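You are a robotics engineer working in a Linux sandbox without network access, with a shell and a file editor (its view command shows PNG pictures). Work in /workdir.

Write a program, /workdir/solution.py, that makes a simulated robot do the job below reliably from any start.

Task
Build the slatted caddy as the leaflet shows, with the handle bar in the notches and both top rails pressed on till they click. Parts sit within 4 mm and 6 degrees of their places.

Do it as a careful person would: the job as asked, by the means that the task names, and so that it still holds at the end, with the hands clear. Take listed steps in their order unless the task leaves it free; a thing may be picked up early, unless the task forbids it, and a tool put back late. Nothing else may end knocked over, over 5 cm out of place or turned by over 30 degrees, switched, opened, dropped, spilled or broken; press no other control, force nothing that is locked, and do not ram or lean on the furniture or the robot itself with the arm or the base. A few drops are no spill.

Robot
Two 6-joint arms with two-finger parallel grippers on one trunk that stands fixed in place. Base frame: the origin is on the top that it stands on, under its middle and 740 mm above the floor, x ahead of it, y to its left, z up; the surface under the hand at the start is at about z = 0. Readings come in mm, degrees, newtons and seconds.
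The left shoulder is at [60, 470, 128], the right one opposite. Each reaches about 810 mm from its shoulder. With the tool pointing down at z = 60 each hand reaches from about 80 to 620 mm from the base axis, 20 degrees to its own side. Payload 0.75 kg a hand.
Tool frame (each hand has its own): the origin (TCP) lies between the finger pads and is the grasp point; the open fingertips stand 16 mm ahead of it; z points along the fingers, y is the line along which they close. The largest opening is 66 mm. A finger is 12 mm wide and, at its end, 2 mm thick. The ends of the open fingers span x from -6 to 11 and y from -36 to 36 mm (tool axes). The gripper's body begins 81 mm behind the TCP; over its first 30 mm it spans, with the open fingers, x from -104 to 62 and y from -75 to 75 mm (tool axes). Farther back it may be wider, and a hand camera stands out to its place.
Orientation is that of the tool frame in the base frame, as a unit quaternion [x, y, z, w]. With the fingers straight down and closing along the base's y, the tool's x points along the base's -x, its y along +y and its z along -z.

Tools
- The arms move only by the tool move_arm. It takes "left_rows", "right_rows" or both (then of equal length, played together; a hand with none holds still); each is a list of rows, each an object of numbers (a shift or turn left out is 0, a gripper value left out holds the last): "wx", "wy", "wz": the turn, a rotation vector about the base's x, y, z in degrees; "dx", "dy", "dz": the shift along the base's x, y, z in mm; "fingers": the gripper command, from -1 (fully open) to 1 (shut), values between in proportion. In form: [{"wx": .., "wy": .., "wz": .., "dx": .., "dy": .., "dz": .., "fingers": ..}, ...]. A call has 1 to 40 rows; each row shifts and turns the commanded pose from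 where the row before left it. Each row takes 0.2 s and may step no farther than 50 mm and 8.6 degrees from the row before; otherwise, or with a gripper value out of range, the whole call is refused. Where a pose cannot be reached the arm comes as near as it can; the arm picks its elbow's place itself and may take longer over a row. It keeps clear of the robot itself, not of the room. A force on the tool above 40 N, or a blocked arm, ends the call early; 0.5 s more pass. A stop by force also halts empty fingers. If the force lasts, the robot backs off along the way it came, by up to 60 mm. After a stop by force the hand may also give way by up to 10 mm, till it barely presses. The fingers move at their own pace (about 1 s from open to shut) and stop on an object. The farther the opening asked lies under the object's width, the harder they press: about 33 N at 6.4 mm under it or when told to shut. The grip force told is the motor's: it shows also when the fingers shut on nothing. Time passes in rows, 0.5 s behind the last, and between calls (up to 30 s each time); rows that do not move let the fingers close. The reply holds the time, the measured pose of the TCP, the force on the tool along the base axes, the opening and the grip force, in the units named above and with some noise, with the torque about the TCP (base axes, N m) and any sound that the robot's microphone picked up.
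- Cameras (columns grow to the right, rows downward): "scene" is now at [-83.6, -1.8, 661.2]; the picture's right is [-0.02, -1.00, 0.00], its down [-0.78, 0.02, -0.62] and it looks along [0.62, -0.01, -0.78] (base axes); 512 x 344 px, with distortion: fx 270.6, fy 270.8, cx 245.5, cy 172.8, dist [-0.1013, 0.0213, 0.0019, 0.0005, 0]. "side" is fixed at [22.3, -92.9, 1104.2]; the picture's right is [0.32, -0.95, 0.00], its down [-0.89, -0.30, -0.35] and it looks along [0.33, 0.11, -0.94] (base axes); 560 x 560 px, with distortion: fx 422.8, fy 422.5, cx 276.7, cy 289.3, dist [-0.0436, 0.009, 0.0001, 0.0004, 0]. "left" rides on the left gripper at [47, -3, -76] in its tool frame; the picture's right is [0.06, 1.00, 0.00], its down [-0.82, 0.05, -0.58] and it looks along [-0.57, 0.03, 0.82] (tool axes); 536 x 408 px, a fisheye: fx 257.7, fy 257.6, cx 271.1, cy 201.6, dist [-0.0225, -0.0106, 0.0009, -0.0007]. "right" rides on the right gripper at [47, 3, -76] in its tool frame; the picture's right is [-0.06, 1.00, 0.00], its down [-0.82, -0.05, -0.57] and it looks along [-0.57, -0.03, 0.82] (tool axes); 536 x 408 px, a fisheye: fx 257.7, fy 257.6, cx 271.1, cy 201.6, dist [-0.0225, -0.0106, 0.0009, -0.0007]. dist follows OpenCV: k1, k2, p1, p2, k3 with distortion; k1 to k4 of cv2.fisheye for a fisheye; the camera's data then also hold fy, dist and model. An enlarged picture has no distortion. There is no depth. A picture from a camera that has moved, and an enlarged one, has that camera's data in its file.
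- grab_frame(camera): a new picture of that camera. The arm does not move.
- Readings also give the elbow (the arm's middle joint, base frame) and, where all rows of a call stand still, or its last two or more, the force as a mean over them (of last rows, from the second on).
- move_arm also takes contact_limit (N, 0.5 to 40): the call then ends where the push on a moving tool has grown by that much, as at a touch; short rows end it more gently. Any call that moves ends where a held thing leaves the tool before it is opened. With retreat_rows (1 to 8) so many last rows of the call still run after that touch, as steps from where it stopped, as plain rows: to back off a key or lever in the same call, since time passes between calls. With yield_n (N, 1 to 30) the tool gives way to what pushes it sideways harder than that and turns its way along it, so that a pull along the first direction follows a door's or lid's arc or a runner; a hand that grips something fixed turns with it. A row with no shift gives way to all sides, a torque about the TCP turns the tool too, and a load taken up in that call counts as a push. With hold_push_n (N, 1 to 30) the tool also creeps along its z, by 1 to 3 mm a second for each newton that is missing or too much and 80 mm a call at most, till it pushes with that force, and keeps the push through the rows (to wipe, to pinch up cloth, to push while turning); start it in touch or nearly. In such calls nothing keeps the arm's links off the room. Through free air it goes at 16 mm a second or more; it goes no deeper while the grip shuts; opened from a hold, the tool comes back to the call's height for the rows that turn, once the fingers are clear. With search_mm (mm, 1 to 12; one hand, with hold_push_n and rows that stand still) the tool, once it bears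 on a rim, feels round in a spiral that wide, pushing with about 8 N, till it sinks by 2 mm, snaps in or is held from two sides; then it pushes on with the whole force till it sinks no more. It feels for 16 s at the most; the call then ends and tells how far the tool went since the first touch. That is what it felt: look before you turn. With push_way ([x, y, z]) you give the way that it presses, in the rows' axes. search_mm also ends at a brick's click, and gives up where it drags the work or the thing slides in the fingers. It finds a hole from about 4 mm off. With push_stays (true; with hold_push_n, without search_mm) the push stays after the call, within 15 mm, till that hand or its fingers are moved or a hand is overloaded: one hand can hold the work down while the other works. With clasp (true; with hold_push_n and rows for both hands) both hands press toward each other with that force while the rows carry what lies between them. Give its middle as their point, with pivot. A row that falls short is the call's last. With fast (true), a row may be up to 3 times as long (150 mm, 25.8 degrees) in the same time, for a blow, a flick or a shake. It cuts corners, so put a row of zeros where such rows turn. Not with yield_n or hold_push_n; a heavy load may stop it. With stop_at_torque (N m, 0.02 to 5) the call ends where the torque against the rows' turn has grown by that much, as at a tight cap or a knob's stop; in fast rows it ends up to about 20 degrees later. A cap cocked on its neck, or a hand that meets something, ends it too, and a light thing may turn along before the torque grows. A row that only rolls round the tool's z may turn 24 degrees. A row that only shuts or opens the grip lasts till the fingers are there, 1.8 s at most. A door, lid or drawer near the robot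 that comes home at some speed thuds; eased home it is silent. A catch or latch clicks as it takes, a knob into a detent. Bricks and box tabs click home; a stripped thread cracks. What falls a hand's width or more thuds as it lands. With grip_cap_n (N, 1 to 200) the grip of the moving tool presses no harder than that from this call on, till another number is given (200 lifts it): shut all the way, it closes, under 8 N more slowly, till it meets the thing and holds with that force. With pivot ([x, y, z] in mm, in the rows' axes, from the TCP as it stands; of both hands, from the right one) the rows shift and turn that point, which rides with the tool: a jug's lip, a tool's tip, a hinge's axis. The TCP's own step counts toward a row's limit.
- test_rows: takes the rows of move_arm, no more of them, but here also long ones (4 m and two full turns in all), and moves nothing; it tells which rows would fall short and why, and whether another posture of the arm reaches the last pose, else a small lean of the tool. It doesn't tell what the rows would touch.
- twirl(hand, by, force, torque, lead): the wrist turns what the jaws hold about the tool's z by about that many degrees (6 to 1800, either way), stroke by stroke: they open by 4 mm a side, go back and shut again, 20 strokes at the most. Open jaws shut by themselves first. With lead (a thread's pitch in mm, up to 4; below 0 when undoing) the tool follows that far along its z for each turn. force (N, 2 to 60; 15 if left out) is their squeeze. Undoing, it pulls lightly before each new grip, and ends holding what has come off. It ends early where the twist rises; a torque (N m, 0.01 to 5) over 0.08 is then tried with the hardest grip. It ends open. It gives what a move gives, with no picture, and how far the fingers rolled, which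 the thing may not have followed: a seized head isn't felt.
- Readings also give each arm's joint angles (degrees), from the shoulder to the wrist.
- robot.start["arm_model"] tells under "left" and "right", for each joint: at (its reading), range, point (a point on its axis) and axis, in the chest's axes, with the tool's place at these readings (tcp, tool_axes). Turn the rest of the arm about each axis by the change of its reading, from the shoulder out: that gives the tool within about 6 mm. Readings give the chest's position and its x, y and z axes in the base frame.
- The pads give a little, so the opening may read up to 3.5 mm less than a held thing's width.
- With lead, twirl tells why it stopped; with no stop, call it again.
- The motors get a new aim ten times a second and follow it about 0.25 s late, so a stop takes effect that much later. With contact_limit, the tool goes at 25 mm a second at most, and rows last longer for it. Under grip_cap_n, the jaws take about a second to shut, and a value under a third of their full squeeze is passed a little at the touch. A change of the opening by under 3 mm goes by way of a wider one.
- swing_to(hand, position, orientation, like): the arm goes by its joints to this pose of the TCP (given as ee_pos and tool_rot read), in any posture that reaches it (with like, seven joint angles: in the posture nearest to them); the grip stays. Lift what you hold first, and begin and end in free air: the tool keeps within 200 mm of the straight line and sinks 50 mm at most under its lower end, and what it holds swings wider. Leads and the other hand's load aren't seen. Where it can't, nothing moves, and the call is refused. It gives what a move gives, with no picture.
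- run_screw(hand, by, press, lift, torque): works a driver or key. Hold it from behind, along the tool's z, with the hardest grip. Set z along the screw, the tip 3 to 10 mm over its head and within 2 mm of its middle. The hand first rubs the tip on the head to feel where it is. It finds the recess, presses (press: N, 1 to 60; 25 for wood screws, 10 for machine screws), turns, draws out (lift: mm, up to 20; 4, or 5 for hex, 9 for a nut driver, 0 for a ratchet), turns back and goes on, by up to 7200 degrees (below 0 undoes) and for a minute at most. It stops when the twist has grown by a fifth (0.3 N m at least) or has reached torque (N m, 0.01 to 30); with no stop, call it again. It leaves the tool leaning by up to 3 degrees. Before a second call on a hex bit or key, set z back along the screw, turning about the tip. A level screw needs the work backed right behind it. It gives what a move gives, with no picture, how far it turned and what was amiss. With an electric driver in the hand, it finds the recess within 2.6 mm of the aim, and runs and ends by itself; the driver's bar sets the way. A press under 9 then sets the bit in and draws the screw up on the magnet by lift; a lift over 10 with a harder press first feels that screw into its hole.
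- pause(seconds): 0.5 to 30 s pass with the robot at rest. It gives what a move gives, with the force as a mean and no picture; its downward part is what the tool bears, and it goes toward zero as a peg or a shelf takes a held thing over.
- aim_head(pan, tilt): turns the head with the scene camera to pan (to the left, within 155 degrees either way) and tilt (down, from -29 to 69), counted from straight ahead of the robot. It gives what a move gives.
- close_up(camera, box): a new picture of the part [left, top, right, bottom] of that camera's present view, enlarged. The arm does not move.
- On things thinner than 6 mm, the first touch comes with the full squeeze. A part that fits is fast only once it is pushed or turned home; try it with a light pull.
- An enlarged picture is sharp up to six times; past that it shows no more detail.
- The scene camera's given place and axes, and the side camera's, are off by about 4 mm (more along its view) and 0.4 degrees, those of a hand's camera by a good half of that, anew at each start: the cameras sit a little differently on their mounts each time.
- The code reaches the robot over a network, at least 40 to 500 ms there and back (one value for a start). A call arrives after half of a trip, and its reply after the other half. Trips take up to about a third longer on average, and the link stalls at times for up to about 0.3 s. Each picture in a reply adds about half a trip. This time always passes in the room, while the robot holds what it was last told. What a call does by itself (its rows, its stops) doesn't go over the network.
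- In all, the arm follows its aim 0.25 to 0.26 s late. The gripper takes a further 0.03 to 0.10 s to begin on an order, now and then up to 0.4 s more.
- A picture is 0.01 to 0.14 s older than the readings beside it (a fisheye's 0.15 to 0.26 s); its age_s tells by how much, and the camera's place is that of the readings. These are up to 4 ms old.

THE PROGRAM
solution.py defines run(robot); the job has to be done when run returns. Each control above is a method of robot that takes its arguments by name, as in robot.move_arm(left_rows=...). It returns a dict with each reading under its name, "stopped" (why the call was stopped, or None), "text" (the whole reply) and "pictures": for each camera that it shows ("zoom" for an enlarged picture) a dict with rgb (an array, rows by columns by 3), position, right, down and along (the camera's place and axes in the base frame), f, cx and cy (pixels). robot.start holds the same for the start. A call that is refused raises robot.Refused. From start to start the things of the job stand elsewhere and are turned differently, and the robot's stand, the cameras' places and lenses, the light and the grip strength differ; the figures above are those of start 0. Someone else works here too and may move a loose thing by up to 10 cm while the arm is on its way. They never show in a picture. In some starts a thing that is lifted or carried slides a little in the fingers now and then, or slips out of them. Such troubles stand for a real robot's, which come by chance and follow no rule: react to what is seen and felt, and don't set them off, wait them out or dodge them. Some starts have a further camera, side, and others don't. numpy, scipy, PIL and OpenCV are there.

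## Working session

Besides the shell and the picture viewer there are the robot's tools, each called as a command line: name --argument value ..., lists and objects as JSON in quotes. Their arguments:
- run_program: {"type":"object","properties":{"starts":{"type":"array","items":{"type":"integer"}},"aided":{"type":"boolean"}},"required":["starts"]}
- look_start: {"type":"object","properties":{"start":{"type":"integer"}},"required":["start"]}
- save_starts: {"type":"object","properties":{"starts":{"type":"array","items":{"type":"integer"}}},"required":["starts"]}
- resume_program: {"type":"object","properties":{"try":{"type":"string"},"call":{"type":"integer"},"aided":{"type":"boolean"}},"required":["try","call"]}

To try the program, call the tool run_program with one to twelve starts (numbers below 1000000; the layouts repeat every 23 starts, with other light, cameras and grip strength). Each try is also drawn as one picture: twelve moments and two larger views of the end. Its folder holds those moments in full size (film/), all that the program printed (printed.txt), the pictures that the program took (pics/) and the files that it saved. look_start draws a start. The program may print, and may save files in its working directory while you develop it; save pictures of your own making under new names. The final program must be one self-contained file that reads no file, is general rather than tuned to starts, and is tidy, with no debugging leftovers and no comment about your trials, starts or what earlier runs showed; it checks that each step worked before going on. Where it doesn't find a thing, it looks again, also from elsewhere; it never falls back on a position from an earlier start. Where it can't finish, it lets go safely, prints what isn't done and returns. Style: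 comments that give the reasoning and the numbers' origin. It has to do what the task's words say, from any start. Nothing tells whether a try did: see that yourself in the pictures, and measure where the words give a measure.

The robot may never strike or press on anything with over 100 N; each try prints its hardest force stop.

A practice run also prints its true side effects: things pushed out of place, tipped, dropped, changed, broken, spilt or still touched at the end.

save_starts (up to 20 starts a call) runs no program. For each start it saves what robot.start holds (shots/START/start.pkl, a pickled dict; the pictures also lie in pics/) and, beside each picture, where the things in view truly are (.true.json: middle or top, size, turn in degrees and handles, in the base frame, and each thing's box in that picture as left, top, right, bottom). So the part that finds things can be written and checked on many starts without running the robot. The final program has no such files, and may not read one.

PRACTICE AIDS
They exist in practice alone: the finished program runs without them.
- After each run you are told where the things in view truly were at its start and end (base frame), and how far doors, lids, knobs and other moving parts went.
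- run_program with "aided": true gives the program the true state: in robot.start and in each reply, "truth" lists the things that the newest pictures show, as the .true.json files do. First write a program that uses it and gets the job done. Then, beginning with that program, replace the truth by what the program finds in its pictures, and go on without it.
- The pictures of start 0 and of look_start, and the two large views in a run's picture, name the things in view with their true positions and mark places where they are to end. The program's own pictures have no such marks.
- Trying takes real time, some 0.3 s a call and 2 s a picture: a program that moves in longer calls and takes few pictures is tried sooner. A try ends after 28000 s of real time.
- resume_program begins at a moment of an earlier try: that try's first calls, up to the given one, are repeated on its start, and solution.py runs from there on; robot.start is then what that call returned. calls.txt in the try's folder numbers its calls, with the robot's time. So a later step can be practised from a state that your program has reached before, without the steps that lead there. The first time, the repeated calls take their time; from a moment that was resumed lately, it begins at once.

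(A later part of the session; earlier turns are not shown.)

run_program --starts '[253,254,255,256,257,258,259,260,261,262,263,264]'

```text
start 253: the program ran to its end; ended at 795 s after 378 calls; force stops 0; side effects: none; picture: runs/031_start253/film.png
truly, at the start (base frame, mm): caddy base middle [249.0, 59.0, 59.0], turned 142.0 degrees; long side slat middle [205.0, 372.0, 31.0], turned -101.0 degrees; plain end slat middle [378.0, -170.0, 31.0], turned -90.0 degrees; long side slat middle [256.0, 362.0, 31.0], turned -101.0 degrees; plain end slat middle [326.0, -170.0, 31.0], turned -90.0 degrees; long side slat middle [307.0, 352.0, 31.0], turned -101.0 degrees; notched end slat middle [274.0, -170.0, 31.0], turned -90.0 degrees; long side slat middle [358.0, 342.0, 31.0], turned -101.0 degrees; notched end slat middle [222.0, -170.0, 31.0], turned -90.0 degrees; handle bar middle [640.0, 339.0, 9.0], turned -58.0 degrees; top rail middle [196.0, -295.0, 8.0], turned 113.0 degrees; top rail middle [411.0, -397.0, 8.0], turned 34.0 degrees; slat holder middle [300.0, -170.0, 10.0], turned -90.0 degrees; slat holder middle [282.0, 357.0, 10.0], turned -101.0 degrees; leaflet middle [617.0, -31.0, 133.0], turned -88.0 degrees
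truly, at the end (base frame, mm): caddy base middle [236.0, 30.0, 59.0], turned 155.0 degrees; long side slat middle [263.0, 85.0, 39.0], turned 155.0 degrees; plain end slat middle [327.0, -11.0, 39.0], turned -115.0 degrees; long side slat middle [211.0, -27.0, 39.0], turned 155.0 degrees; plain end slat middle [145.0, 73.0, 39.0], turned 65.0 degrees; long side slat middle [263.0, 85.0, 84.0], turned 155.0 degrees; notched end slat middle [145.0, 72.0, 84.0], turned -115.0 degrees; long side slat middle [210.0, -27.0, 84.0], turned 155.0 degrees; notched end slat middle [327.0, -12.0, 84.0], turned -115.0 degrees; handle bar middle [237.0, 30.0, 97.0], turned -25.0 degrees; top rail middle [329.0, -13.0, 114.0], turned -25.0 degrees; top rail middle [142.0, 73.0, 114.0], turned 155.0 degrees; slat holder middle [280.0, 358.0, 10.0], turned -102.0 degrees
Setback: the handle bar is not where it was.
The caddy is built.
real 1030s cpu 71s

start 254: the program ran to its end; ended at 722 s after 403 calls; force stops 0; side effects: none; picture: runs/031_start254/film.png
truly, at the start (base frame, mm): caddy base middle [200.0, -48.0, 59.0], turned 175.0 degrees; long side slat middle [123.0, 211.0, 31.0], turned -76.0 degrees; plain end slat middle [389.0, -263.0, 31.0], turned -108.0 degrees; long side slat middle [174.0, 223.0, 31.0], turned -76.0 degrees; plain end slat middle [340.0, -246.0, 31.0], turned -108.0 degrees; long side slat middle [224.0, 235.0, 31.0], turned -76.0 degrees; notched end slat middle [290.0, -230.0, 31.0], turned -108.0 degrees; long side slat middle [275.0, 248.0, 31.0], turned -76.0 degrees; notched end slat middle [241.0, -213.0, 31.0], turned -108.0 degrees; handle bar middle [381.0, 357.0, 9.0], turned 87.0 degrees; top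 rail middle [467.0, -442.0, 8.0], turned 1.0 degrees; top rail middle [201.0, -356.0, 8.0], turned -82.0 degrees; slat holder middle [199.0, 229.0, 10.0], turned -76.0 degrees; slat holder middle [315.0, -238.0, 10.0], turned -108.0 degrees; leaflet middle [593.0, -109.0, 133.0], turned -95.0 degrees
truly, at the end (base frame, mm): caddy base middle [227.0, -12.0, 59.0], turned 146.0 degrees; long side slat middle [263.0, 39.0, 39.0], turned -34.0 degrees; plain end slat middle [145.0, 46.0, 39.0], turned 56.0 degrees; long side slat middle [194.0, -64.0, 39.0], turned -34.0 degrees; plain end slat middle [311.0, -67.0, 39.0], turned -124.0 degrees; long side slat middle [263.0, 39.0, 84.0], turned 146.0 degrees; notched end slat middle [144.0, 43.0, 84.0], turned -124.0 degrees; long side slat middle [194.0, -64.0, 84.0], turned 146.0 degrees; notched end slat middle [310.0, -69.0, 84.0], turned -124.0 degrees; handle bar middle [228.0, -14.0, 97.0], turned 146.0 degrees; top rail middle [142.0, 46.0, 114.0], turned 146.0 degrees; top rail middle [313.0, -69.0, 114.0], turned 146.0 degrees; slat holder middle [315.0, -238.0, 10.0], turned -108.0 degrees; slat holder middle [199.0, 229.0, 10.0], turned -76.0 degrees
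The caddy is built.
real 1027s cpu 72s

start 255: the program ran to its end; ended at 782 s after 435 calls; force stops 0; side effects: none; picture: runs/031_start255/film.png
truly, at the start (base frame, mm): caddy base middle [308.0, -45.0, 59.0], turned 29.0 degrees; long side slat middle [103.0, 195.0, 31.0], turned -89.0 degrees; plain end slat middle [379.0, -269.0, 31.0], turned -96.0 degrees; long side slat middle [155.0, 196.0, 31.0], turned -89.0 degrees; plain end slat middle [327.0, -264.0, 31.0], turned -96.0 degrees; long side slat middle [207.0, 197.0, 31.0], turned -89.0 degrees; notched end slat middle [276.0, -258.0, 31.0], turned -96.0 degrees; long side slat middle [259.0, 199.0, 31.0], turned -89.0 degrees; notched end slat middle [224.0, -253.0, 31.0], turned -96.0 degrees; handle bar middle [421.0, 342.0, 9.0], turned -73.0 degrees; top rail middle [400.0, -369.0, 8.0], turned 97.0 degrees; top rail middle [241.0, -466.0, 8.0], turned -91.0 degrees; slat holder middle [181.0, 197.0, 10.0], turned -89.0 degrees; slat holder middle [301.0, -261.0, 10.0], turned -96.0 degrees; leaflet middle [602.0, -90.0, 133.0], turned -89.0 degrees
truly, at the end (base frame, mm): caddy base middle [229.0, -31.0, 59.0], turned -39.0 degrees; long side slat middle [268.0, 17.0, 39.0], turned -39.0 degrees; plain end slat middle [152.0, 33.0, 39.0], turned 51.0 degrees; long side slat middle [191.0, -81.0, 39.0], turned 141.0 degrees; plain end slat middle [307.0, -94.0, 39.0], turned -129.0 degrees; long side slat middle [269.0, 16.0, 84.0], turned -39.0 degrees; notched end slat middle [151.0, 32.0, 84.0], turned -129.0 degrees; long side slat middle [190.0, -80.0, 84.0], turned -39.0 degrees; notched end slat middle [306.0, -96.0, 84.0], turned 51.0 degrees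; handle bar middle [229.0, -33.0, 97.0], turned -39.0 degrees; top rail middle [309.0, -96.0, 114.0], turned 141.0 degrees; top rail middle [149.0, 34.0, 114.0], turned 141.0 degrees; slat holder middle [301.0, -261.0, 10.0], turned -96.0 degrees
Setback: the top rail is not where it was.
The caddy is built.
real 1089s cpu 80s

start 256: the program ran to its end; ended at 782 s after 407 calls; force stops 0; side effects: none; picture: runs/031_start256/film.png
truly, at the start (base frame, mm): caddy base middle [285.0, -46.0, 59.0], turned -131.0 degrees; long side slat middle [163.0, 271.0, 31.0], turned -105.0 degrees; plain end slat middle [404.0, -262.0, 31.0], turned -91.0 degrees; long side slat middle [214.0, 257.0, 31.0], turned -105.0 degrees; plain end slat middle [352.0, -261.0, 31.0], turned -91.0 degrees; long side slat middle [264.0, 244.0, 31.0], turned -105.0 degrees; notched end slat middle [300.0, -260.0, 31.0], turned -91.0 degrees; long side slat middle [314.0, 231.0, 31.0], turned -105.0 degrees; notched end slat middle [248.0, -259.0, 31.0], turned -91.0 degrees; handle bar middle [468.0, 291.0, 9.0], turned -129.0 degrees; top rail middle [76.0, -321.0, 8.0], turned -76.0 degrees; top rail middle [268.0, -499.0, 8.0], turned 25.0 degrees; slat holder middle [239.0, 251.0, 10.0], turned -105.0 degrees; slat holder middle [326.0, -261.0, 10.0], turned -91.0 degrees; leaflet middle [625.0, -121.0, 133.0], turned -92.0 degrees
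truly, at the end (base frame, mm): caddy base middle [213.0, -27.0, 59.0], turned -58.0 degrees; long side slat middle [266.0, 5.0, 39.0], turned 122.0 degrees; plain end slat middle [159.0, 58.0, 39.0], turned 32.0 degrees; long side slat middle [160.0, -60.0, 39.0], turned 122.0 degrees; plain end slat middle [266.0, -112.0, 39.0], turned -148.0 degrees; long side slat middle [265.0, 6.0, 84.0], turned -58.0 degrees; notched end slat middle [159.0, 58.0, 84.0], turned -148.0 degrees; long side slat middle [160.0, -60.0, 84.0], turned -58.0 degrees; notched end slat middle [265.0, -113.0, 84.0], turned -148.0 degrees; handle bar middle [212.0, -28.0, 97.0], turned -58.0 degrees; top rail middle [267.0, -114.0, 114.0], turned 122.0 degrees; top rail middle [159.0, 61.0, 114.0], turned -58.0 degrees; slat holder middle [326.0, -261.0, 10.0], turned -91.0 degrees; slat holder middle [239.0, 251.0, 10.0], turned -105.0 degrees
Setback: the base is not where it was.
The caddy is built.
real 1086s cpu 79s

start 257: the program ran to its end; ended at 741 s after 407 calls; force stops 0; side effects: none; picture: runs/031_start257/film.png
truly, at the start (base frame, mm): caddy base middle [270.0, -26.0, 59.0], turned 11.0 degrees; long side slat middle [219.0, 215.0, 31.0], turned -68.0 degrees; plain end slat middle [407.0, -256.0, 31.0], turned -111.0 degrees; long side slat middle [267.0, 235.0, 31.0], turned -68.0 degrees; plain end slat middle [359.0, -237.0, 31.0], turned -111.0 degrees; long side slat middle [315.0, 254.0, 31.0], turned -68.0 degrees; notched end slat middle [310.0, -219.0, 31.0], turned -111.0 degrees; long side slat middle [364.0, 273.0, 31.0], turned -68.0 degrees; notched end slat middle [262.0, -200.0, 31.0], turned -111.0 degrees; handle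 bar middle [481.0, 266.0, 9.0], turned -80.0 degrees; top rail middle [72.0, -282.0, 8.0], turned 140.0 degrees; top rail middle [390.0, -390.0, 8.0], turned -103.0 degrees; slat holder middle [291.0, 244.0, 10.0], turned -68.0 degrees; slat holder middle [334.0, -228.0, 10.0], turned -111.0 degrees; leaflet middle [592.0, -69.0, 133.0], turned -91.0 degrees
truly, at the end (base frame, mm): caddy base middle [236.0, 15.0, 59.0], turned -26.0 degrees; long side slat middle [265.0, 70.0, 39.0], turned 154.0 degrees; plain end slat middle [147.0, 61.0, 39.0], turned 64.0 degrees; long side slat middle [210.0, -41.0, 39.0], turned -26.0 degrees; plain end slat middle [326.0, -28.0, 39.0], turned -116.0 degrees; long side slat middle [264.0, 70.0, 84.0], turned 154.0 degrees; notched end slat middle [147.0, 60.0, 84.0], turned -116.0 degrees; long side slat middle [210.0, -41.0, 84.0], turned -26.0 degrees; notched end slat middle [326.0, -29.0, 84.0], turned -116.0 degrees; handle bar middle [236.0, 15.0, 97.0], turned -26.0 degrees; top rail middle [329.0, -30.0, 114.0], turned -26.0 degrees; top rail middle [144.0, 61.0, 114.0], turned -26.0 degrees; slat holder middle [291.0, 244.0, 10.0], turned -68.0 degrees; slat holder middle [335.0, -228.0, 10.0], turned -111.0 degrees
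Setback: the right arm was held up (stopped in row 12 (right hand): the held thing left the tool; the commanded pose is now the measured one).
The caddy is built.
real 1056s cpu 74s

start 258: the program ran to its end; ended at 1015 s after 528 calls; force stops 0; side effects: none; picture: runs/031_start258/film.png
truly, at the start (base frame, mm): caddy base middle [224.0, -31.0, 59.0], turned 157.0 degrees; long side slat middle [111.0, 248.0, 31.0], turned -95.0 degrees; plain end slat middle [368.0, -334.0, 31.0], turned -103.0 degrees; long side slat middle [163.0, 243.0, 31.0], turned -95.0 degrees; plain end slat middle [317.0, -322.0, 31.0], turned -103.0 degrees; long side slat middle [214.0, 239.0, 31.0], turned -95.0 degrees; notched end slat middle [266.0, -311.0, 31.0], turned -103.0 degrees; long side slat middle [266.0, 235.0, 31.0], turned -95.0 degrees; notched end slat middle [215.0, -300.0, 31.0], turned -103.0 degrees; handle bar middle [394.0, 238.0, 9.0], turned -115.0 degrees; top rail middle [466.0, -313.0, 8.0], turned -156.0 degrees; top rail middle [336.0, -508.0, 8.0], turned -161.0 degrees; slat holder middle [189.0, 241.0, 10.0], turned -95.0 degrees; slat holder middle [291.0, -317.0, 10.0], turned -103.0 degrees; leaflet middle [615.0, 26.0, 133.0], turned -90.0 degrees
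truly, at the end (base frame, mm): caddy base middle [231.0, 5.0, 59.0], turned 147.0 degrees; long side slat middle [264.0, 57.0, 39.0], turned 147.0 degrees; plain end slat middle [147.0, 59.0, 39.0], turned 58.0 degrees; long side slat middle [198.0, -49.0, 39.0], turned 147.0 degrees; plain end slat middle [316.0, -49.0, 39.0], turned -123.0 degrees; long side slat middle [266.0, 55.0, 84.0], turned 147.0 degrees; notched end slat middle [147.0, 59.0, 84.0], turned 57.0 degrees; long side slat middle [197.0, -47.0, 84.0], turned 147.0 degrees; notched end slat middle [315.0, -50.0, 84.0], turned 57.0 degrees; handle bar middle [231.0, 5.0, 97.0], turned -33.0 degrees; top rail middle [145.0, 60.0, 114.0], turned -33.0 degrees; top rail middle [318.0, -51.0, 114.0], turned -32.0 degrees; slat holder middle [291.0, -317.0, 10.0], turned -103.0 degrees; slat holder middle [189.0, 241.0, 10.0], turned -95.0 degrees
Setback: the long slat is not in its place.
Setback: the long slat does not go in.
Setback: the long slat can't be put in as it is held.
The caddy is built.
real 1391s cpu 114s

start 259: the program ran to its end; ended at 786 s after 357 calls; force stops 0; side effects: none; picture: runs/031_start259/film.png
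truly, at the start (base frame, mm): caddy base middle [215.0, -64.0, 59.0], turned 110.0 degrees; long side slat middle [194.0, 189.0, 31.0], turned -72.0 degrees; plain end slat middle [321.0, -320.0, 31.0], turned -105.0 degrees; long side slat middle [244.0, 205.0, 31.0], turned -72.0 degrees; plain end slat middle [270.0, -307.0, 31.0], turned -105.0 degrees; long side slat middle [293.0, 221.0, 31.0], turned -72.0 degrees; notched end slat middle [220.0, -293.0, 31.0], turned -105.0 degrees; long side slat middle [343.0, 237.0, 31.0], turned -72.0 degrees; notched end slat middle [170.0, -280.0, 31.0], turned -105.0 degrees; handle bar middle [588.0, 296.0, 9.0], turned 133.0 degrees; top rail middle [346.0, -414.0, 8.0], turned 88.0 degrees; top rail middle [385.0, -529.0, 8.0], turned -119.0 degrees; slat holder middle [268.0, 213.0, 10.0], turned -72.0 degrees; slat holder middle [245.0, -300.0, 10.0], turned -105.0 degrees; leaflet middle [591.0, -123.0, 133.0], turned -99.0 degrees
truly, at the end (base frame, mm): caddy base middle [215.0, -63.0, 59.0], turned 110.0 degrees; long side slat middle [273.0, -42.0, 39.0], turned -70.0 degrees; plain end slat middle [181.0, 31.0, 39.0], turned 20.0 degrees; long side slat middle [157.0, -85.0, 39.0], turned -70.0 degrees; plain end slat middle [249.0, -157.0, 39.0], turned -160.0 degrees; long side slat middle [273.0, -43.0, 84.0], turned 110.0 degrees; notched end slat middle [181.0, 31.0, 84.0], turned 20.0 degrees; long side slat middle [157.0, -85.0, 84.0], turned 110.0 degrees; notched end slat middle [248.0, -158.0, 84.0], turned -160.0 degrees; handle bar middle [215.0, -63.0, 97.0], turned 110.0 degrees; top rail middle [250.0, -160.0, 114.0], turned -70.0 degrees; top rail middle [180.0, 34.0, 114.0],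 turned -70.0 degrees; slat holder middle [245.0, -300.0, 10.0], turned -105.0 degrees; slat holder middle [268.0, 213.0, 10.0], turned -72.0 degrees
The caddy is built.
real 1027s cpu 64s

start 260: the program ran to its end; ended at 786 s after 399 calls; force stops 0; side effects: none; picture: runs/031_start260/film.png
truly, at the start (base frame, mm): caddy base middle [277.0, -65.0, 59.0], turned -173.0 degrees; long side slat middle [124.0, 191.0, 31.0], turned -72.0 degrees; plain end slat middle [378.0, -270.0, 31.0], turned -90.0 degrees; long side slat middle [174.0, 207.0, 31.0], turned -72.0 degrees; plain end slat middle [326.0, -270.0, 31.0], turned -90.0 degrees; long side slat middle [223.0, 224.0, 31.0], turned -72.0 degrees; notched end slat middle [274.0, -270.0, 31.0], turned -90.0 degrees; long side slat middle [272.0, 240.0, 31.0], turned -72.0 degrees; notched end slat middle [222.0, -270.0, 31.0], turned -90.0 degrees; handle bar middle [406.0, 311.0, 9.0], turned 61.0 degrees; top rail middle [47.0, -239.0, 8.0], turned -82.0 degrees; top rail middle [312.0, -396.0, 8.0], turned 89.0 degrees; slat holder middle [198.0, 216.0, 10.0], turned -72.0 degrees; leaflet middle [551.0, -55.0, 133.0], turned -97.0 degrees; slat holder middle [300.0, -270.0, 10.0], turned -90.0 degrees
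truly, at the end (base frame, mm): caddy base middle [214.0, -61.0, 59.0], turned 120.0 degrees; long side slat middle [268.0, -32.0, 39.0], turned -60.0 degrees; plain end slat middle [165.0, 26.0, 39.0], turned 30.0 degrees; long side slat middle [161.0, -93.0, 39.0], turned -60.0 degrees; plain end slat middle [263.0, -148.0, 39.0], turned 30.0 degrees; long side slat middle [267.0, -30.0, 84.0], turned -60.0 degrees; notched end slat middle [165.0, 26.0, 84.0], turned -150.0 degrees; long side slat middle [161.0, -93.0, 84.0], turned 119.0 degrees; notched end slat middle [263.0, -148.0, 84.0], turned 30.0 degrees; handle bar middle [214.0, -62.0, 97.0], turned 119.0 degrees; top rail middle [265.0, -151.0, 114.0], turned -60.0 degrees; top rail middle [163.0, 28.0, 114.0], turned -60.0 degrees; slat holder middle [299.0, -270.0, 10.0], turned -90.0 degrees; slat holder middle [198.0, 216.0, 10.0], turned -72.0 degrees
Setback: the base is not where it was.
The caddy is built.
real 1089s cpu 77s

start 261: the program ran to its end; ended at 912 s after 476 calls; force stops 0; side effects: none; picture: runs/031_start261/film.png
truly, at the start (base frame, mm): caddy base middle [213.0, -53.0, 59.0], turned -24.0 degrees; long side slat middle [208.0, 185.0, 31.0], turned -69.0 degrees; plain end slat middle [299.0, -261.0, 31.0], turned -82.0 degrees; long side slat middle [257.0, 203.0, 31.0], turned -69.0 degrees; plain end slat middle [247.0, -268.0, 31.0], turned -82.0 degrees; long side slat middle [306.0, 221.0, 31.0], turned -69.0 degrees; notched end slat middle [196.0, -275.0, 31.0], turned -82.0 degrees; long side slat middle [354.0, 239.0, 31.0], turned -69.0 degrees; notched end slat middle [144.0, -281.0, 31.0], turned -82.0 degrees; handle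 bar middle [473.0, 349.0, 9.0], turned 94.0 degrees; top rail middle [353.0, -368.0, 8.0], turned -86.0 degrees; top rail middle [339.0, -469.0, 8.0], turned -80.0 degrees; slat holder middle [281.0, 212.0, 10.0], turned -69.0 degrees; leaflet middle [544.0, -49.0, 133.0], turned -91.0 degrees; slat holder middle [221.0, -271.0, 10.0], turned -82.0 degrees
truly, at the end (base frame, mm): caddy base middle [177.0, -73.0, 59.0], turned -32.0 degrees; long side slat middle [209.0, -20.0, 39.0], turned -32.0 degrees; plain end slat middle [92.0, -19.0, 39.0], turned 58.0 degrees; long side slat middle [144.0, -125.0, 39.0], turned -32.0 degrees; plain end slat middle [262.0, -125.0, 39.0], turned -122.0 degrees; long side slat middle [210.0, -21.0, 84.0], turned -32.0 degrees; notched end slat middle [91.0, -20.0, 84.0], turned -122.0 degrees; long side slat middle [145.0, -126.0, 84.0], turned -32.0 degrees; notched end slat middle [262.0, -127.0, 84.0], turned 58.0 degrees; handle bar middle [177.0, -75.0, 97.0], turned 148.0 degrees; top rail middle [90.0, -18.0, 114.0], turned 148.0 degrees; top rail middle [264.0, -127.0, 114.0], turned -32.0 degrees; slat holder middle [221.0, -271.0, 10.0], turned -82.0 degrees; slat holder middle [281.0, 212.0, 10.0], turned -69.0 degrees
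Setback: the base is not where it was.
Setback: the right arm was held up (stopped in row 12 (right hand): the held thing left the tool; the commanded pose is now the measured one).
The caddy is built.
real 1328s cpu 93s

start 262: the program ran to its end; ended at 883 s after 433 calls; force stops 0; side effects: none; picture: runs/031_start262/film.png
truly, at the start (base frame, mm): caddy base middle [248.0, -36.0, 59.0], turned 173.0 degrees; long side slat middle [151.0, 159.0, 31.0], turned -53.0 degrees; plain end slat middle [359.0, -230.0, 31.0], turned -82.0 degrees; long side slat middle [192.0, 191.0, 31.0], turned -53.0 degrees; plain end slat middle [307.0, -237.0, 31.0], turned -82.0 degrees; long side slat middle [234.0, 222.0, 31.0], turned -53.0 degrees; notched end slat middle [256.0, -244.0, 31.0], turned -82.0 degrees; long side slat middle [275.0, 253.0, 31.0], turned -53.0 degrees; notched end slat middle [204.0, -251.0, 31.0], turned -82.0 degrees; handle bar middle [477.0, 315.0, 9.0], turned -24.0 degrees; top rail middle [381.0, -372.0, 8.0], turned -89.0 degrees; top rail middle [234.0, -500.0, 8.0], turned -23.0 degrees; leaflet middle [539.0, -72.0, 133.0], turned -86.0 degrees; slat holder middle [213.0, 206.0, 10.0], turned -53.0 degrees; slat holder middle [281.0, -241.0, 10.0], turned -82.0 degrees
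truly, at the end (base frame, mm): caddy base middle [238.0, -37.0, 59.0], turned 158.0 degrees; long side slat middle [262.0, 19.0, 39.0], turned -22.0 degrees; plain end slat middle [145.0, 2.0, 39.0], turned -112.0 degrees; long side slat middle [215.0, -95.0, 39.0], turned -22.0 degrees; plain end slat middle [331.0, -76.0, 39.0], turned -113.0 degrees; long side slat middle [262.0, 20.0, 84.0], turned -22.0 degrees; notched end slat middle [145.0, 0.0, 84.0], turned -113.0 degrees; long side slat middle [215.0, -95.0, 84.0], turned -22.0 degrees; notched end slat middle [331.0, -77.0, 84.0], turned 68.0 degrees; handle bar middle [238.0, -39.0, 97.0], turned -22.0 degrees; top rail middle [333.0, -77.0, 114.0], turned 158.0 degrees; top rail middle [143.0, 2.0, 114.0], turned 158.0 degrees; slat holder middle [281.0, -241.0, 10.0], turned -82.0 degrees
The caddy is built.
real 1166s cpu 76s

start 263: the program ran to its end; ended at 770 s after 386 calls; force stops 0; side effects: none; picture: runs/031_start263/film.png
truly, at the start (base frame, mm): caddy base middle [187.0, -56.0, 59.0], turned 106.0 degrees; long side slat middle [123.0, 305.0, 31.0], turned -124.0 degrees; plain end slat middle [278.0, -270.0, 31.0], turned -90.0 degrees; long side slat middle [166.0, 276.0, 31.0], turned -124.0 degrees; plain end slat middle [226.0, -270.0, 31.0], turned -90.0 degrees; long side slat middle [209.0, 247.0, 31.0], turned -124.0 degrees; notched end slat middle [174.0, -270.0, 31.0], turned -90.0 degrees; long side slat middle [252.0, 218.0, 31.0], turned -124.0 degrees; notched end slat middle [122.0, -270.0, 31.0], turned -90.0 degrees; handle bar middle [352.0, 205.0, 9.0], turned -89.0 degrees; top rail middle [276.0, -365.0, 8.0], turned -88.0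 degrees; top rail middle [355.0, -504.0, 8.0], turned -163.0 degrees; leaflet middle [519.0, -85.0, 133.0], turned -90.0 degrees; slat holder middle [187.0, 261.0, 10.0], turned -124.0 degrees; slat holder middle [200.0, -270.0, 10.0], turned -90.0 degrees
truly, at the end (base frame, mm): caddy base middle [187.0, -57.0, 59.0], turned 106.0 degrees; long side slat middle [246.0, -42.0, 39.0], turned 106.0 degrees; plain end slat middle [161.0, 40.0, 39.0], turned -164.0 degrees; long side slat middle [127.0, -75.0, 39.0], turned 106.0 degrees; plain end slat middle [215.0, -153.0, 39.0], turned -164.0 degrees; long side slat middle [246.0, -41.0, 84.0], turned 106.0 degrees; notched end slat middle [160.0, 39.0, 84.0], turned 16.0 degrees; long side slat middle [127.0, -76.0, 84.0], turned 106.0 degrees; notched end slat middle [213.0, -154.0, 84.0], turned -164.0 degrees; handle bar middle [186.0, -58.0, 97.0], turned -75.0 degrees; top rail middle [215.0, -156.0, 114.0], turned 106.0 degrees; top rail middle [159.0, 42.0, 114.0], turned -74.0 degrees; slat holder middle [200.0, -270.0, 10.0], turned -90.0 degrees; slat holder middle [187.0, 261.0, 10.0], turned -124.0 degrees
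The caddy is built.
real 971s cpu 67s

start 264: the program ran to its end; ended at 777 s after 400 calls; force stops 0; side effects: none; picture: runs/031_start264/film.png
truly, at the start (base frame, mm): caddy base middle [358.0, -3.0, 59.0], turned 0.0 degrees; long side slat middle [109.0, 215.0, 31.0], turned -99.0 degrees; plain end slat middle [373.0, -157.0, 31.0], turned -91.0 degrees; long side slat middle [161.0, 207.0, 31.0], turned -99.0 degrees; plain end slat middle [321.0, -156.0, 31.0], turned -91.0 degrees; long side slat middle [212.0, 199.0, 31.0], turned -99.0 degrees; notched end slat middle [269.0, -155.0, 31.0], turned -91.0 degrees; long side slat middle [263.0, 191.0, 31.0], turned -99.0 degrees; notched end slat middle [217.0, -155.0, 31.0], turned -91.0 degrees; handle bar middle [360.0, 323.0, 9.0], turned 81.0 degrees; top rail middle [379.0, -297.0, 8.0], turned -97.0 degrees; top rail middle [371.0, -388.0, 8.0], turned -102.0 degrees; slat holder middle [295.0, -156.0, 10.0], turned -91.0 degrees; slat holder middle [186.0, 203.0, 10.0], turned -99.0 degrees; leaflet middle [624.0, 112.0, 133.0], turned -90.0 degrees
truly, at the end (base frame, mm): caddy base middle [230.0, 13.0, 59.0], turned -8.0 degrees; long side slat middle [238.0, 75.0, 39.0], turned -8.0 degrees; plain end slat middle [329.0, 0.0, 39.0], turned 83.0 degrees; long side slat middle [223.0, -49.0, 39.0], turned 172.0 degrees; plain end slat middle [131.0, 26.0, 39.0], turned -98.0 degrees; long side slat middle [239.0, 74.0, 84.0], turned -8.0 degrees; notched end slat middle [329.0, -1.0, 84.0], turned -98.0 degrees; long side slat middle [223.0, -49.0, 84.0], turned 172.0 degrees; notched end slat middle [131.0, 27.0, 84.0], turned -98.0 degrees; handle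 bar middle [230.0, 13.0, 97.0], turned 172.0 degrees; top rail middle [332.0, -1.0, 114.0], turned -8.0 degrees; top rail middle [128.0, 27.0, 114.0], turned -8.0 degrees
The caddy is built.
real 1073s cpu 72s
```

```bash
cd /workdir; ls runs/031_start258 | grep -v '^ck' | head -20; grep -nE "INDUCED|RECOVER|TRUTH|TROUBLE|NUDGE|PASS|SWUNG|PLAN|heard" runs/031_start258/dbg.txt | cut -c1-220 | head -60
```

```text
calls.txt
dbg.txt
ff173.pkl
film
film.png
fits
mv.txt
pics
printed.txt
solution.py
30:[27 53s] PLAN pick long slat left [35.   0.  12.5] [ 0. -0. -1.] [-0. -0. -1.]
38:[38 85s] PLAN put long slat left [  0.  -62.   38.5] [66.4 21.2 94.6 -0.  64.4 31.8]
63:[56 121s] TROUBLE the long slat is not in its place
82:[68 135s] PLAN pick long slat left [35.   0.  12.5] [ 0. -0. -1.] [ 0. -0. -1.]
91:[80 161s] PLAN put long slat left [  0.  -62.   38.5] [66.6 21.2 94.7 -0.3 63.9 32.3]
98:[84 164s] SWUNG
139:[100 190s] SWUNG
222:[151 288s] TROUBLE the long slat does not go in
239:[161 299s] TROUBLE the long slat can't be put in as it is held
260:[177 340s] RECOVER found long slat [559.2 481.2  21.6] [-0.  0.  1.] 1.0
261:[177 340s] TRUTH []
264:[177 340s] PLAN pick long slat left [-35.    0.   12.5] [ 0.  0. -1.] [-0.  0. -1.]
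272:[188 369s] PLAN put long slat left [  0.  -62.   38.5] [66.  21.4 94.7 -0.  64.1 30.2]
296:[209 405s] PLAN pick long slat left [35.   0.  12.5] [ 0. -0. -1.] [-0. -0. -1.]
304:[219 424s] PLAN put long slat left [ 0.  62.  38.5] [78.  35.1 71.  -0.3 73.9 42.2]
330:[238 459s] PLAN pick end slat right [ 0.   0.  12.5] [ 0. -0. -1.] [-0.  0. -1.]
339:[252 494s] PLAN put end slat right [-100.     0.    38.5] [59.  31.5 77.7 -1.6 72.  -0.7]
363:[269 524s] PLAN pick end slat right [ 0.   0.  12.5] [ 0.2 -0.  -1. ] [-0.  -0.2 -1. ]
371:[281 543s] PLAN put end slat right [100.    0.   38.5] [  82.9   33.4   75.9   -7.3   61.4 -154.6]
397:[302 584s] PLAN pick long slat left [35.   0.  12.5] [ 0. -0. -1.] [ 0. -0. -1.]
405:[314 616s] PLAN put long slat left [  0.  -62.   83.5] [66.4 17.6 91.  -0.3 71.2 31. ]
429:[334 650s] PLAN pick long slat left [35.   0.  12.5] [-0.1 -0.  -1. ] [ 0.   0.1 -1. ]
437:[346 672s] PLAN put long slat left [ 0.  62.  83.5] [79.7 30.3 71.1 -4.9 74.4 45.6]
461:[364 704s] PLAN pick notched slat right [-22.    0.   12.5] [ 0.  0. -1.] [-0. -0. -1.]
469:[376 732s] PLAN put notched slat right [-100.     0.    83.5] [58.9 24.6 80.5 -1.2 75.6 -0.7]
493:[398 769s] PLAN pick notched slat right [-22.    0.   12.5] [ 0.1  0.  -1. ] [-0.  -0.1 -1. ]
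501:[410 792s] PLAN put notched slat right [100.    0.   83.5] [83.1 31.  70.6 -4.9 74.  24.6]
525:[425 822s] PLAN pick handle bar left [50.   0.  10.5] [ 0. -0. -1.] [-0.  0. -1.]
533:[436 850s] PLAN put handle bar left [ 0.   0.  97.5] [73.7 21.9 81.9 -0.2 76.2 38.2]
557:[453 878s] PLAN pick top rail right [ 0.   0.  11.5] [ 0. -0. -1.] [-0. -0. -1.]
565:[466 904s] PLAN put top rail right [-103.     0.   113.5] [58.7 28.3 69.  -1.3 83.  -1.1]
582:[477 929s] TEXT move_arm ['heard: snap']
591:[487 940s] PLAN pick top rail right [20.   0.  12.2] [-0.1 -0.  -1. ] [ 0.  -0.1 -1. ]
599:[499 962s] PLAN put top rail right [103.    0.  113.5] [83.2 30.2 66.4 -4.3 78.8 24.4]
616:[513 989s] TEXT move_arm ['heard: snap']
```

View /workdir/runs/031_start258/film.png

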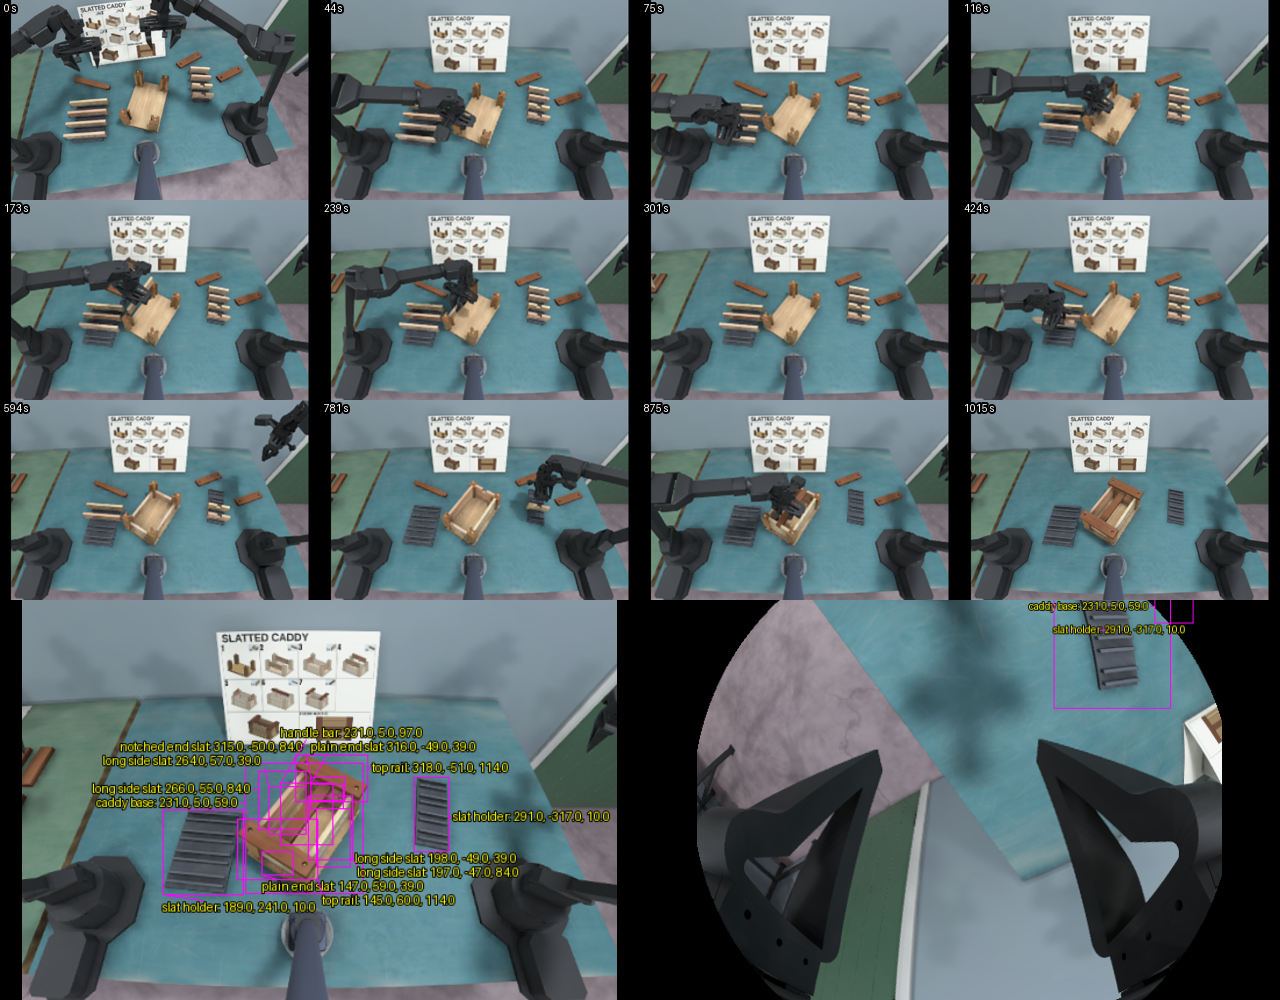

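```bash
cd /workdir && sed -n 30,150p runs/031_start258/dbg.txt | cut -c1-170
```

```text
[27 53s] PLAN pick long slat left [35.   0.  12.5] [ 0. -0. -1.] [-0. -0. -1.]
[31 75s]    fit22 left long slatx4 1.00 d=1.0/0.3
[33 77s]    fit23 left long slatx4 1.00 d=0.2/0.1
[35 81s] grip miss [-0.1  0.8 -0.7 -0.6  0.1 -0.1] [-0.  -0.9  0.6]
[36 82s] opening 11.1 [-0.  -1.4  1. ]
[38 85s]    fit24 left long slatx1 1.00 d=0.4/0.4
[38 85s] in hand [ 0.2  0.   0.4 -0.  -0.4 -0.2] 11.1
[38 85s] checkpoint
[38 85s] PLAN put long slat left [  0.  -62.   38.5] [66.4 21.2 94.6 -0.  64.4 31.8]
[41 92s]    fit25 left basex1 0.99 d=1.0/0.1
[41 92s]    fit26 scene basex1 1.00 d=0.6/0.0
[41 92s]    fit27 left long slatx1 1.00 d=0.1/0.2
[41 92s]    fit28 scene long slatx1 1.00 d=0.1/0.7
[41 92s] above [  0.7  -0.2 124.5  -0.3  -0.7  -0.2] mouth 90.0
[44 96s]    fit29 left basex1 1.00 d=0.6/0.2
[44 96s]    fit30 scene basex1 1.00 d=0.3/0.1
[44 96s]    fit31 left long slatx1 1.00 d=0.0/0.1
[44 96s]    fit32 scene long slatx1 1.00 d=0.3/0.2
[47 102s] hover [-0.5  0.2 97.   0.4  0.1  0. ] [-0.2 -0.3 95.   0.1 -0.1 -0.1] [ 0.1 -0.   0.3  0.   0.3 -0.1]
[48 108s] pushed [-0.2  0.8 81.2  0.1  0.1 -0.4] [-0.3  0.5  0.3]
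[51 110s]    fit33 left basex1 0.99 d=0.9/0.1
[51 110s]    fit34 scene basex1 1.00 d=0.2/0.0
[51 110s]    fit35 left long slatx1 1.00 d=0.2/0.2
[51 110s]    fit36 scene long slatx1 0.98 d=0.1/0.3
[51 110s] entered? [-1.   0.5 78.4  0.1  0.6 -0.2] [-0.   0.  -0.   0.  -0.3 -0.2]
[52 116s] down [-1.1  1.5  0.6  0.2  0.3 -0.1] [0.6 0.  0.7] None
[56 121s]    fit37 left basex1 0.99 d=0.6/0.1
[56 121s]    fit38 scene basex1 0.99 d=0.2/0.0
[56 121s]    fit39 left long slatx1 1.00 d=0.5/0.1
[56 121s]    fit40 scene long slatx1 0.70 d=0.3/0.1
[56 121s]    fit41 left long slatx1 1.00 d=6.3/0.9
[56 121s]    fit42 scene long slatx1 0.00 d=0.0/0.0
[56 121s] SEATED long slat [ 0.7  0.4 -6.3 -0.4 -0.8 -0. ] 0.9999999999999997
[56 121s] TROUBLE the long slat is not in its place
[56 121s] checkpoint
[63 135s]    fit43 scene basex2 1.00 d=0.1/0.0
[63 135s]    fit44 scene long slatx1 0.89 d=0.3/0.5
[63 135s]    fit45 scene long slatx1 1.00 d=1.5/1.1
[64 135s]    fit46 scene long slatx3 1.00 d=0.6/0.2
[64 135s]    fit47 scene long slatx1 1.00 d=0.2/0.1
[64 135s]    fit48 scene long slatx1 1.00 d=0.2/0.1
[64 135s]    fit49 scene long slatx1 1.00 d=0.2/0.1
[65 135s]    fit50 scene notched slatx4 1.00 d=1.0/0.1
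[65 135s]    fit51 scene notched slatx1 1.00 d=0.3/0.0
[65 135s]    fit52 scene notched slatx1 1.00 d=0.3/0.0
[65 135s]    fit53 scene end slatx1 1.00 d=0.2/0.0
[65 135s]    fit54 scene end slatx1 1.00 d=0.2/0.0
[66 135s]    fit55 scene top railx1 1.00 d=0.3/0.0
[67 135s]    fit56 scene top railx1 1.00 d=0.1/0.0
[68 135s]    fit57 scene handle barx1 1.00 d=0.1/0.0
[68 135s] survey [('leaflet', [510.0, 24.0, 0.0], 0), ('base', [228.0, 1.0, 2.0], 148), ('long holder', [188.0, 240.0, -1.0], -95), ('end holder', [290.0, -320.0, -1.0], 
[68 135s] checkpoint
[68 135s] PLAN pick long slat left [35.   0.  12.5] [ 0. -0. -1.] [ 0. -0. -1.]
[71 146s]    fit58 left basex2 0.99 d=0.9/0.2
[73 149s]    fit59 left basex2 0.99 d=0.5/0.1
[77 156s] grip miss [-0.9  0.3 -0.4  0.2 -0.2 -0.1] [-0.1  0.6  0.5]
[78 157s] opening 11.2 [-0.8  1.5  1.1]
[80 161s]    fit60 left long slatx1 0.90 d=0.3/0.2
[80 161s]    fit61 left long slatx1 0.98 d=0.9/0.2
[80 161s] in hand [ 1.3 -0.2  0.6 -0.   0.   0.2] 11.2
[80 161s] checkpoint
[80 161s] PLAN put long slat left [  0.  -62.   38.5] [66.6 21.2 94.7 -0.3 63.9 32.3]
[83 164s]    fit62 left basex1 0.99 d=1.7/0.1
[83 164s]    fit63 scene basex1 1.00 d=0.5/0.1
[83 164s]    fit64 left long slatx1 0.87 d=0.1/0.3
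[83 164s]    fit65 scene long slatx1 0.48 d=0.0/0.0
[83 164s]    fit66 left long slatx1 0.82 d=0.1/0.8
[83 164s]    fit67 scene long slatx1 0.48 d=0.0/0.0
[84 164s] SWUNG
[84 164s]    fit68 left long slatx1 0.82 d=0.1/0.8
[84 164s]    fit69 scene long slatx1 0.48 d=0.0/0.0
[84 164s]    fit70 left long slatx1 0.97 d=10.8/8.7
[84 164s]    fit71 scene long slatx1 0.51 d=0.0/0.0
[84 164s]    fit72 left long slatx1 0.83 d=18.4/22.7
[84 164s]    fit73 scene long slatx1 0.49 d=0.0/0.0
[84 164s]    fit74 left long slatx1 0.63 d=13.6/9.3
[84 164s]    fit75 scene long slatx1 0.31 d=0.0/0.0
[84 164s]    fit76 left long slatx1 0.51 d=0.0/0.0
[84 164s]    fit77 scene long slatx1 0.19 d=0.0/0.0
[84 164s]    fit78 left long slatx1 0.57 d=0.0/0.0
[84 164s]    fit79 scene long slatx1 0.08 d=0.0/0.0
[84 164s]    fit80 left long slatx1 0.62 d=16.3/2.4
[84 164s]    fit81 scene long slatx1 0.06 d=0.0/0.0
[84 164s]    fit82 left long slatx1 0.72 d=2.6/2.6
[84 164s]    fit83 scene long slatx1 0.21 d=0.0/0.0
[84 164s]    fit84 left long slatx1 0.97 d=10.8/8.7
[84 164s]    fit85 scene long slatx1 0.51 d=0.0/0.0
[84 164s] above [ -2.8  -0.3 122.1  -0.4  -6.6   0.2] mouth 90.0
[87 169s]    fit86 left basex1 1.00 d=0.3/0.1
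[87 169s]    fit87 scene basex1 1.00 d=0.1/0.1
[87 169s]    fit88 left long slatx1 0.98 d=0.1/0.1
[87 169s]    fit89 scene long slatx1 0.44 d=0.0/0.0
[87 169s]    fit90 left long slatx1 0.95 d=0.4/0.5
[87 169s]    fit91 scene long slatx1 0.46 d=0.0/0.0
[91 176s] hover [-1.3  0.7 95.   0.3  0.1 -0.3] [-0.6 -0.7 95.6 -0.1  0.2  0.2] [-6.8 -0.  -8.2  0.  -8.7  0.2]
[92 182s] pushed [-1.5  0.6 81.5 -0.1  0.5 -0.2] [ 0.2 -0.1  0.2]
[95 184s]    fit92 left basex1 0.99 d=0.3/0.1
[95 184s]    fit93 scene basex1 1.00 d=0.1/0.0
[95 184s]    fit94 left long slatx1 0.66 d=0.6/0.4
[95 184s]    fit95 scene long slatx1 0.33 d=0.0/0.0
[95 184s]    fit96 left long slatx1 0.83 d=3.7/4.2
[95 184s]    fit97 scene long slatx1 0.71 d=0.7/2.2
[95 184s] entered? [-0.1  1.7 80.  -0.   7.1  0.1] [ -3.9   0.1  -9.5  -0.  -15.1  -0. ]
[99 190s]    fit98 left basex1 0.99 d=0.4/0.0
[99 190s]    fit99 scene basex1 1.00 d=0.1/0.0
[99 190s]    fit100 left long slatx1 0.61 d=0.2/0.4
[99 190s]    fit101 scene long slatx1 0.60 d=0.4/0.7
[99 190s]    fit102 left long slatx1 0.79 d=1.6/1.9
[99 190s]    fit103 scene long slatx1 0.57 d=0.0/0.0
[100 190s] SWUNG
[100 190s]    fit104 left long slatx1 0.79 d=1.6/1.8
[100 190s]    fit105 scene long slatx1 0.61 d=0.9/2.1
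[100 190s]    fit106 left long slatx1 0.81 d=10.1/9.3
[100 190s]    fit107 scene long slatx1 0.56 d=0.0/0.0
[100 190s]    fit108 left long slatx1 0.60 d=9.8/11.0
[100 190s]    fit109 scene long slatx1 0.28 d=0.0/0.0
[100 190s]    fit110 left long slatx1 0.49 d=0.0/0.0
[100 190s]    fit111 scene long slatx1 0.34 d=0.0/0.0
[100 190s]    fit112 left long slatx1 0.52 d=0.0/0.0
[100 190s]    fit113 scene long slatx1 0.28 d=0.0/0.0
[100 190s]    fit114 left long slatx1 0.48 d=0.0/0.0
```

```bash
cd /workdir && cat dev/fit.py | head -40; python dev/fit.py 031_start258 1 3 28 40 64b 65b 85b 89b
```

```text
# usage: fit.py run scale cols n n n ...  -> /tmp/o.png with refitted overlays (n:b = before fitting)
exec(open('/workdir/dev/load.py').read())
ims=[]
for a in sys.argv[4:]:
    r,n=a.split('/') if '/' in a else (sys.argv[1],a)
    W,P,things,rgb=loadfit(r,n.rstrip('b')); b=things[0].local()
    s=0 if n.endswith('b') else W.fit(P,things,0); print(n,things[0].kind,'%.2f'%s,change(b,things[0].local()))
    im=overlay(W,P,things,rgb,float(sys.argv[2])); cv2.putText(im,a,(4,16),0,.6,(0,255,255),1); ims.append(im)
mont(ims,int(sys.argv[3]))
28 long slat 1.00 [ 0.08 -0.01  0.24  0.03  0.66  0.01]
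40 long slat 0.70 [-0.06  0.06 -0.23  0.01  0.11  0.  ]
64b long slat 0.00 [0. 0. 0. 0. 0. 0.]
65b long slat 0.00 [0. 0. 0. 0. 0. 0.]
85b long slat 0.00 [0. 0. 0. 0. 0. 0.]
89b long slat 0.00 [0. 0. 0. 0. 0. 0.]
```

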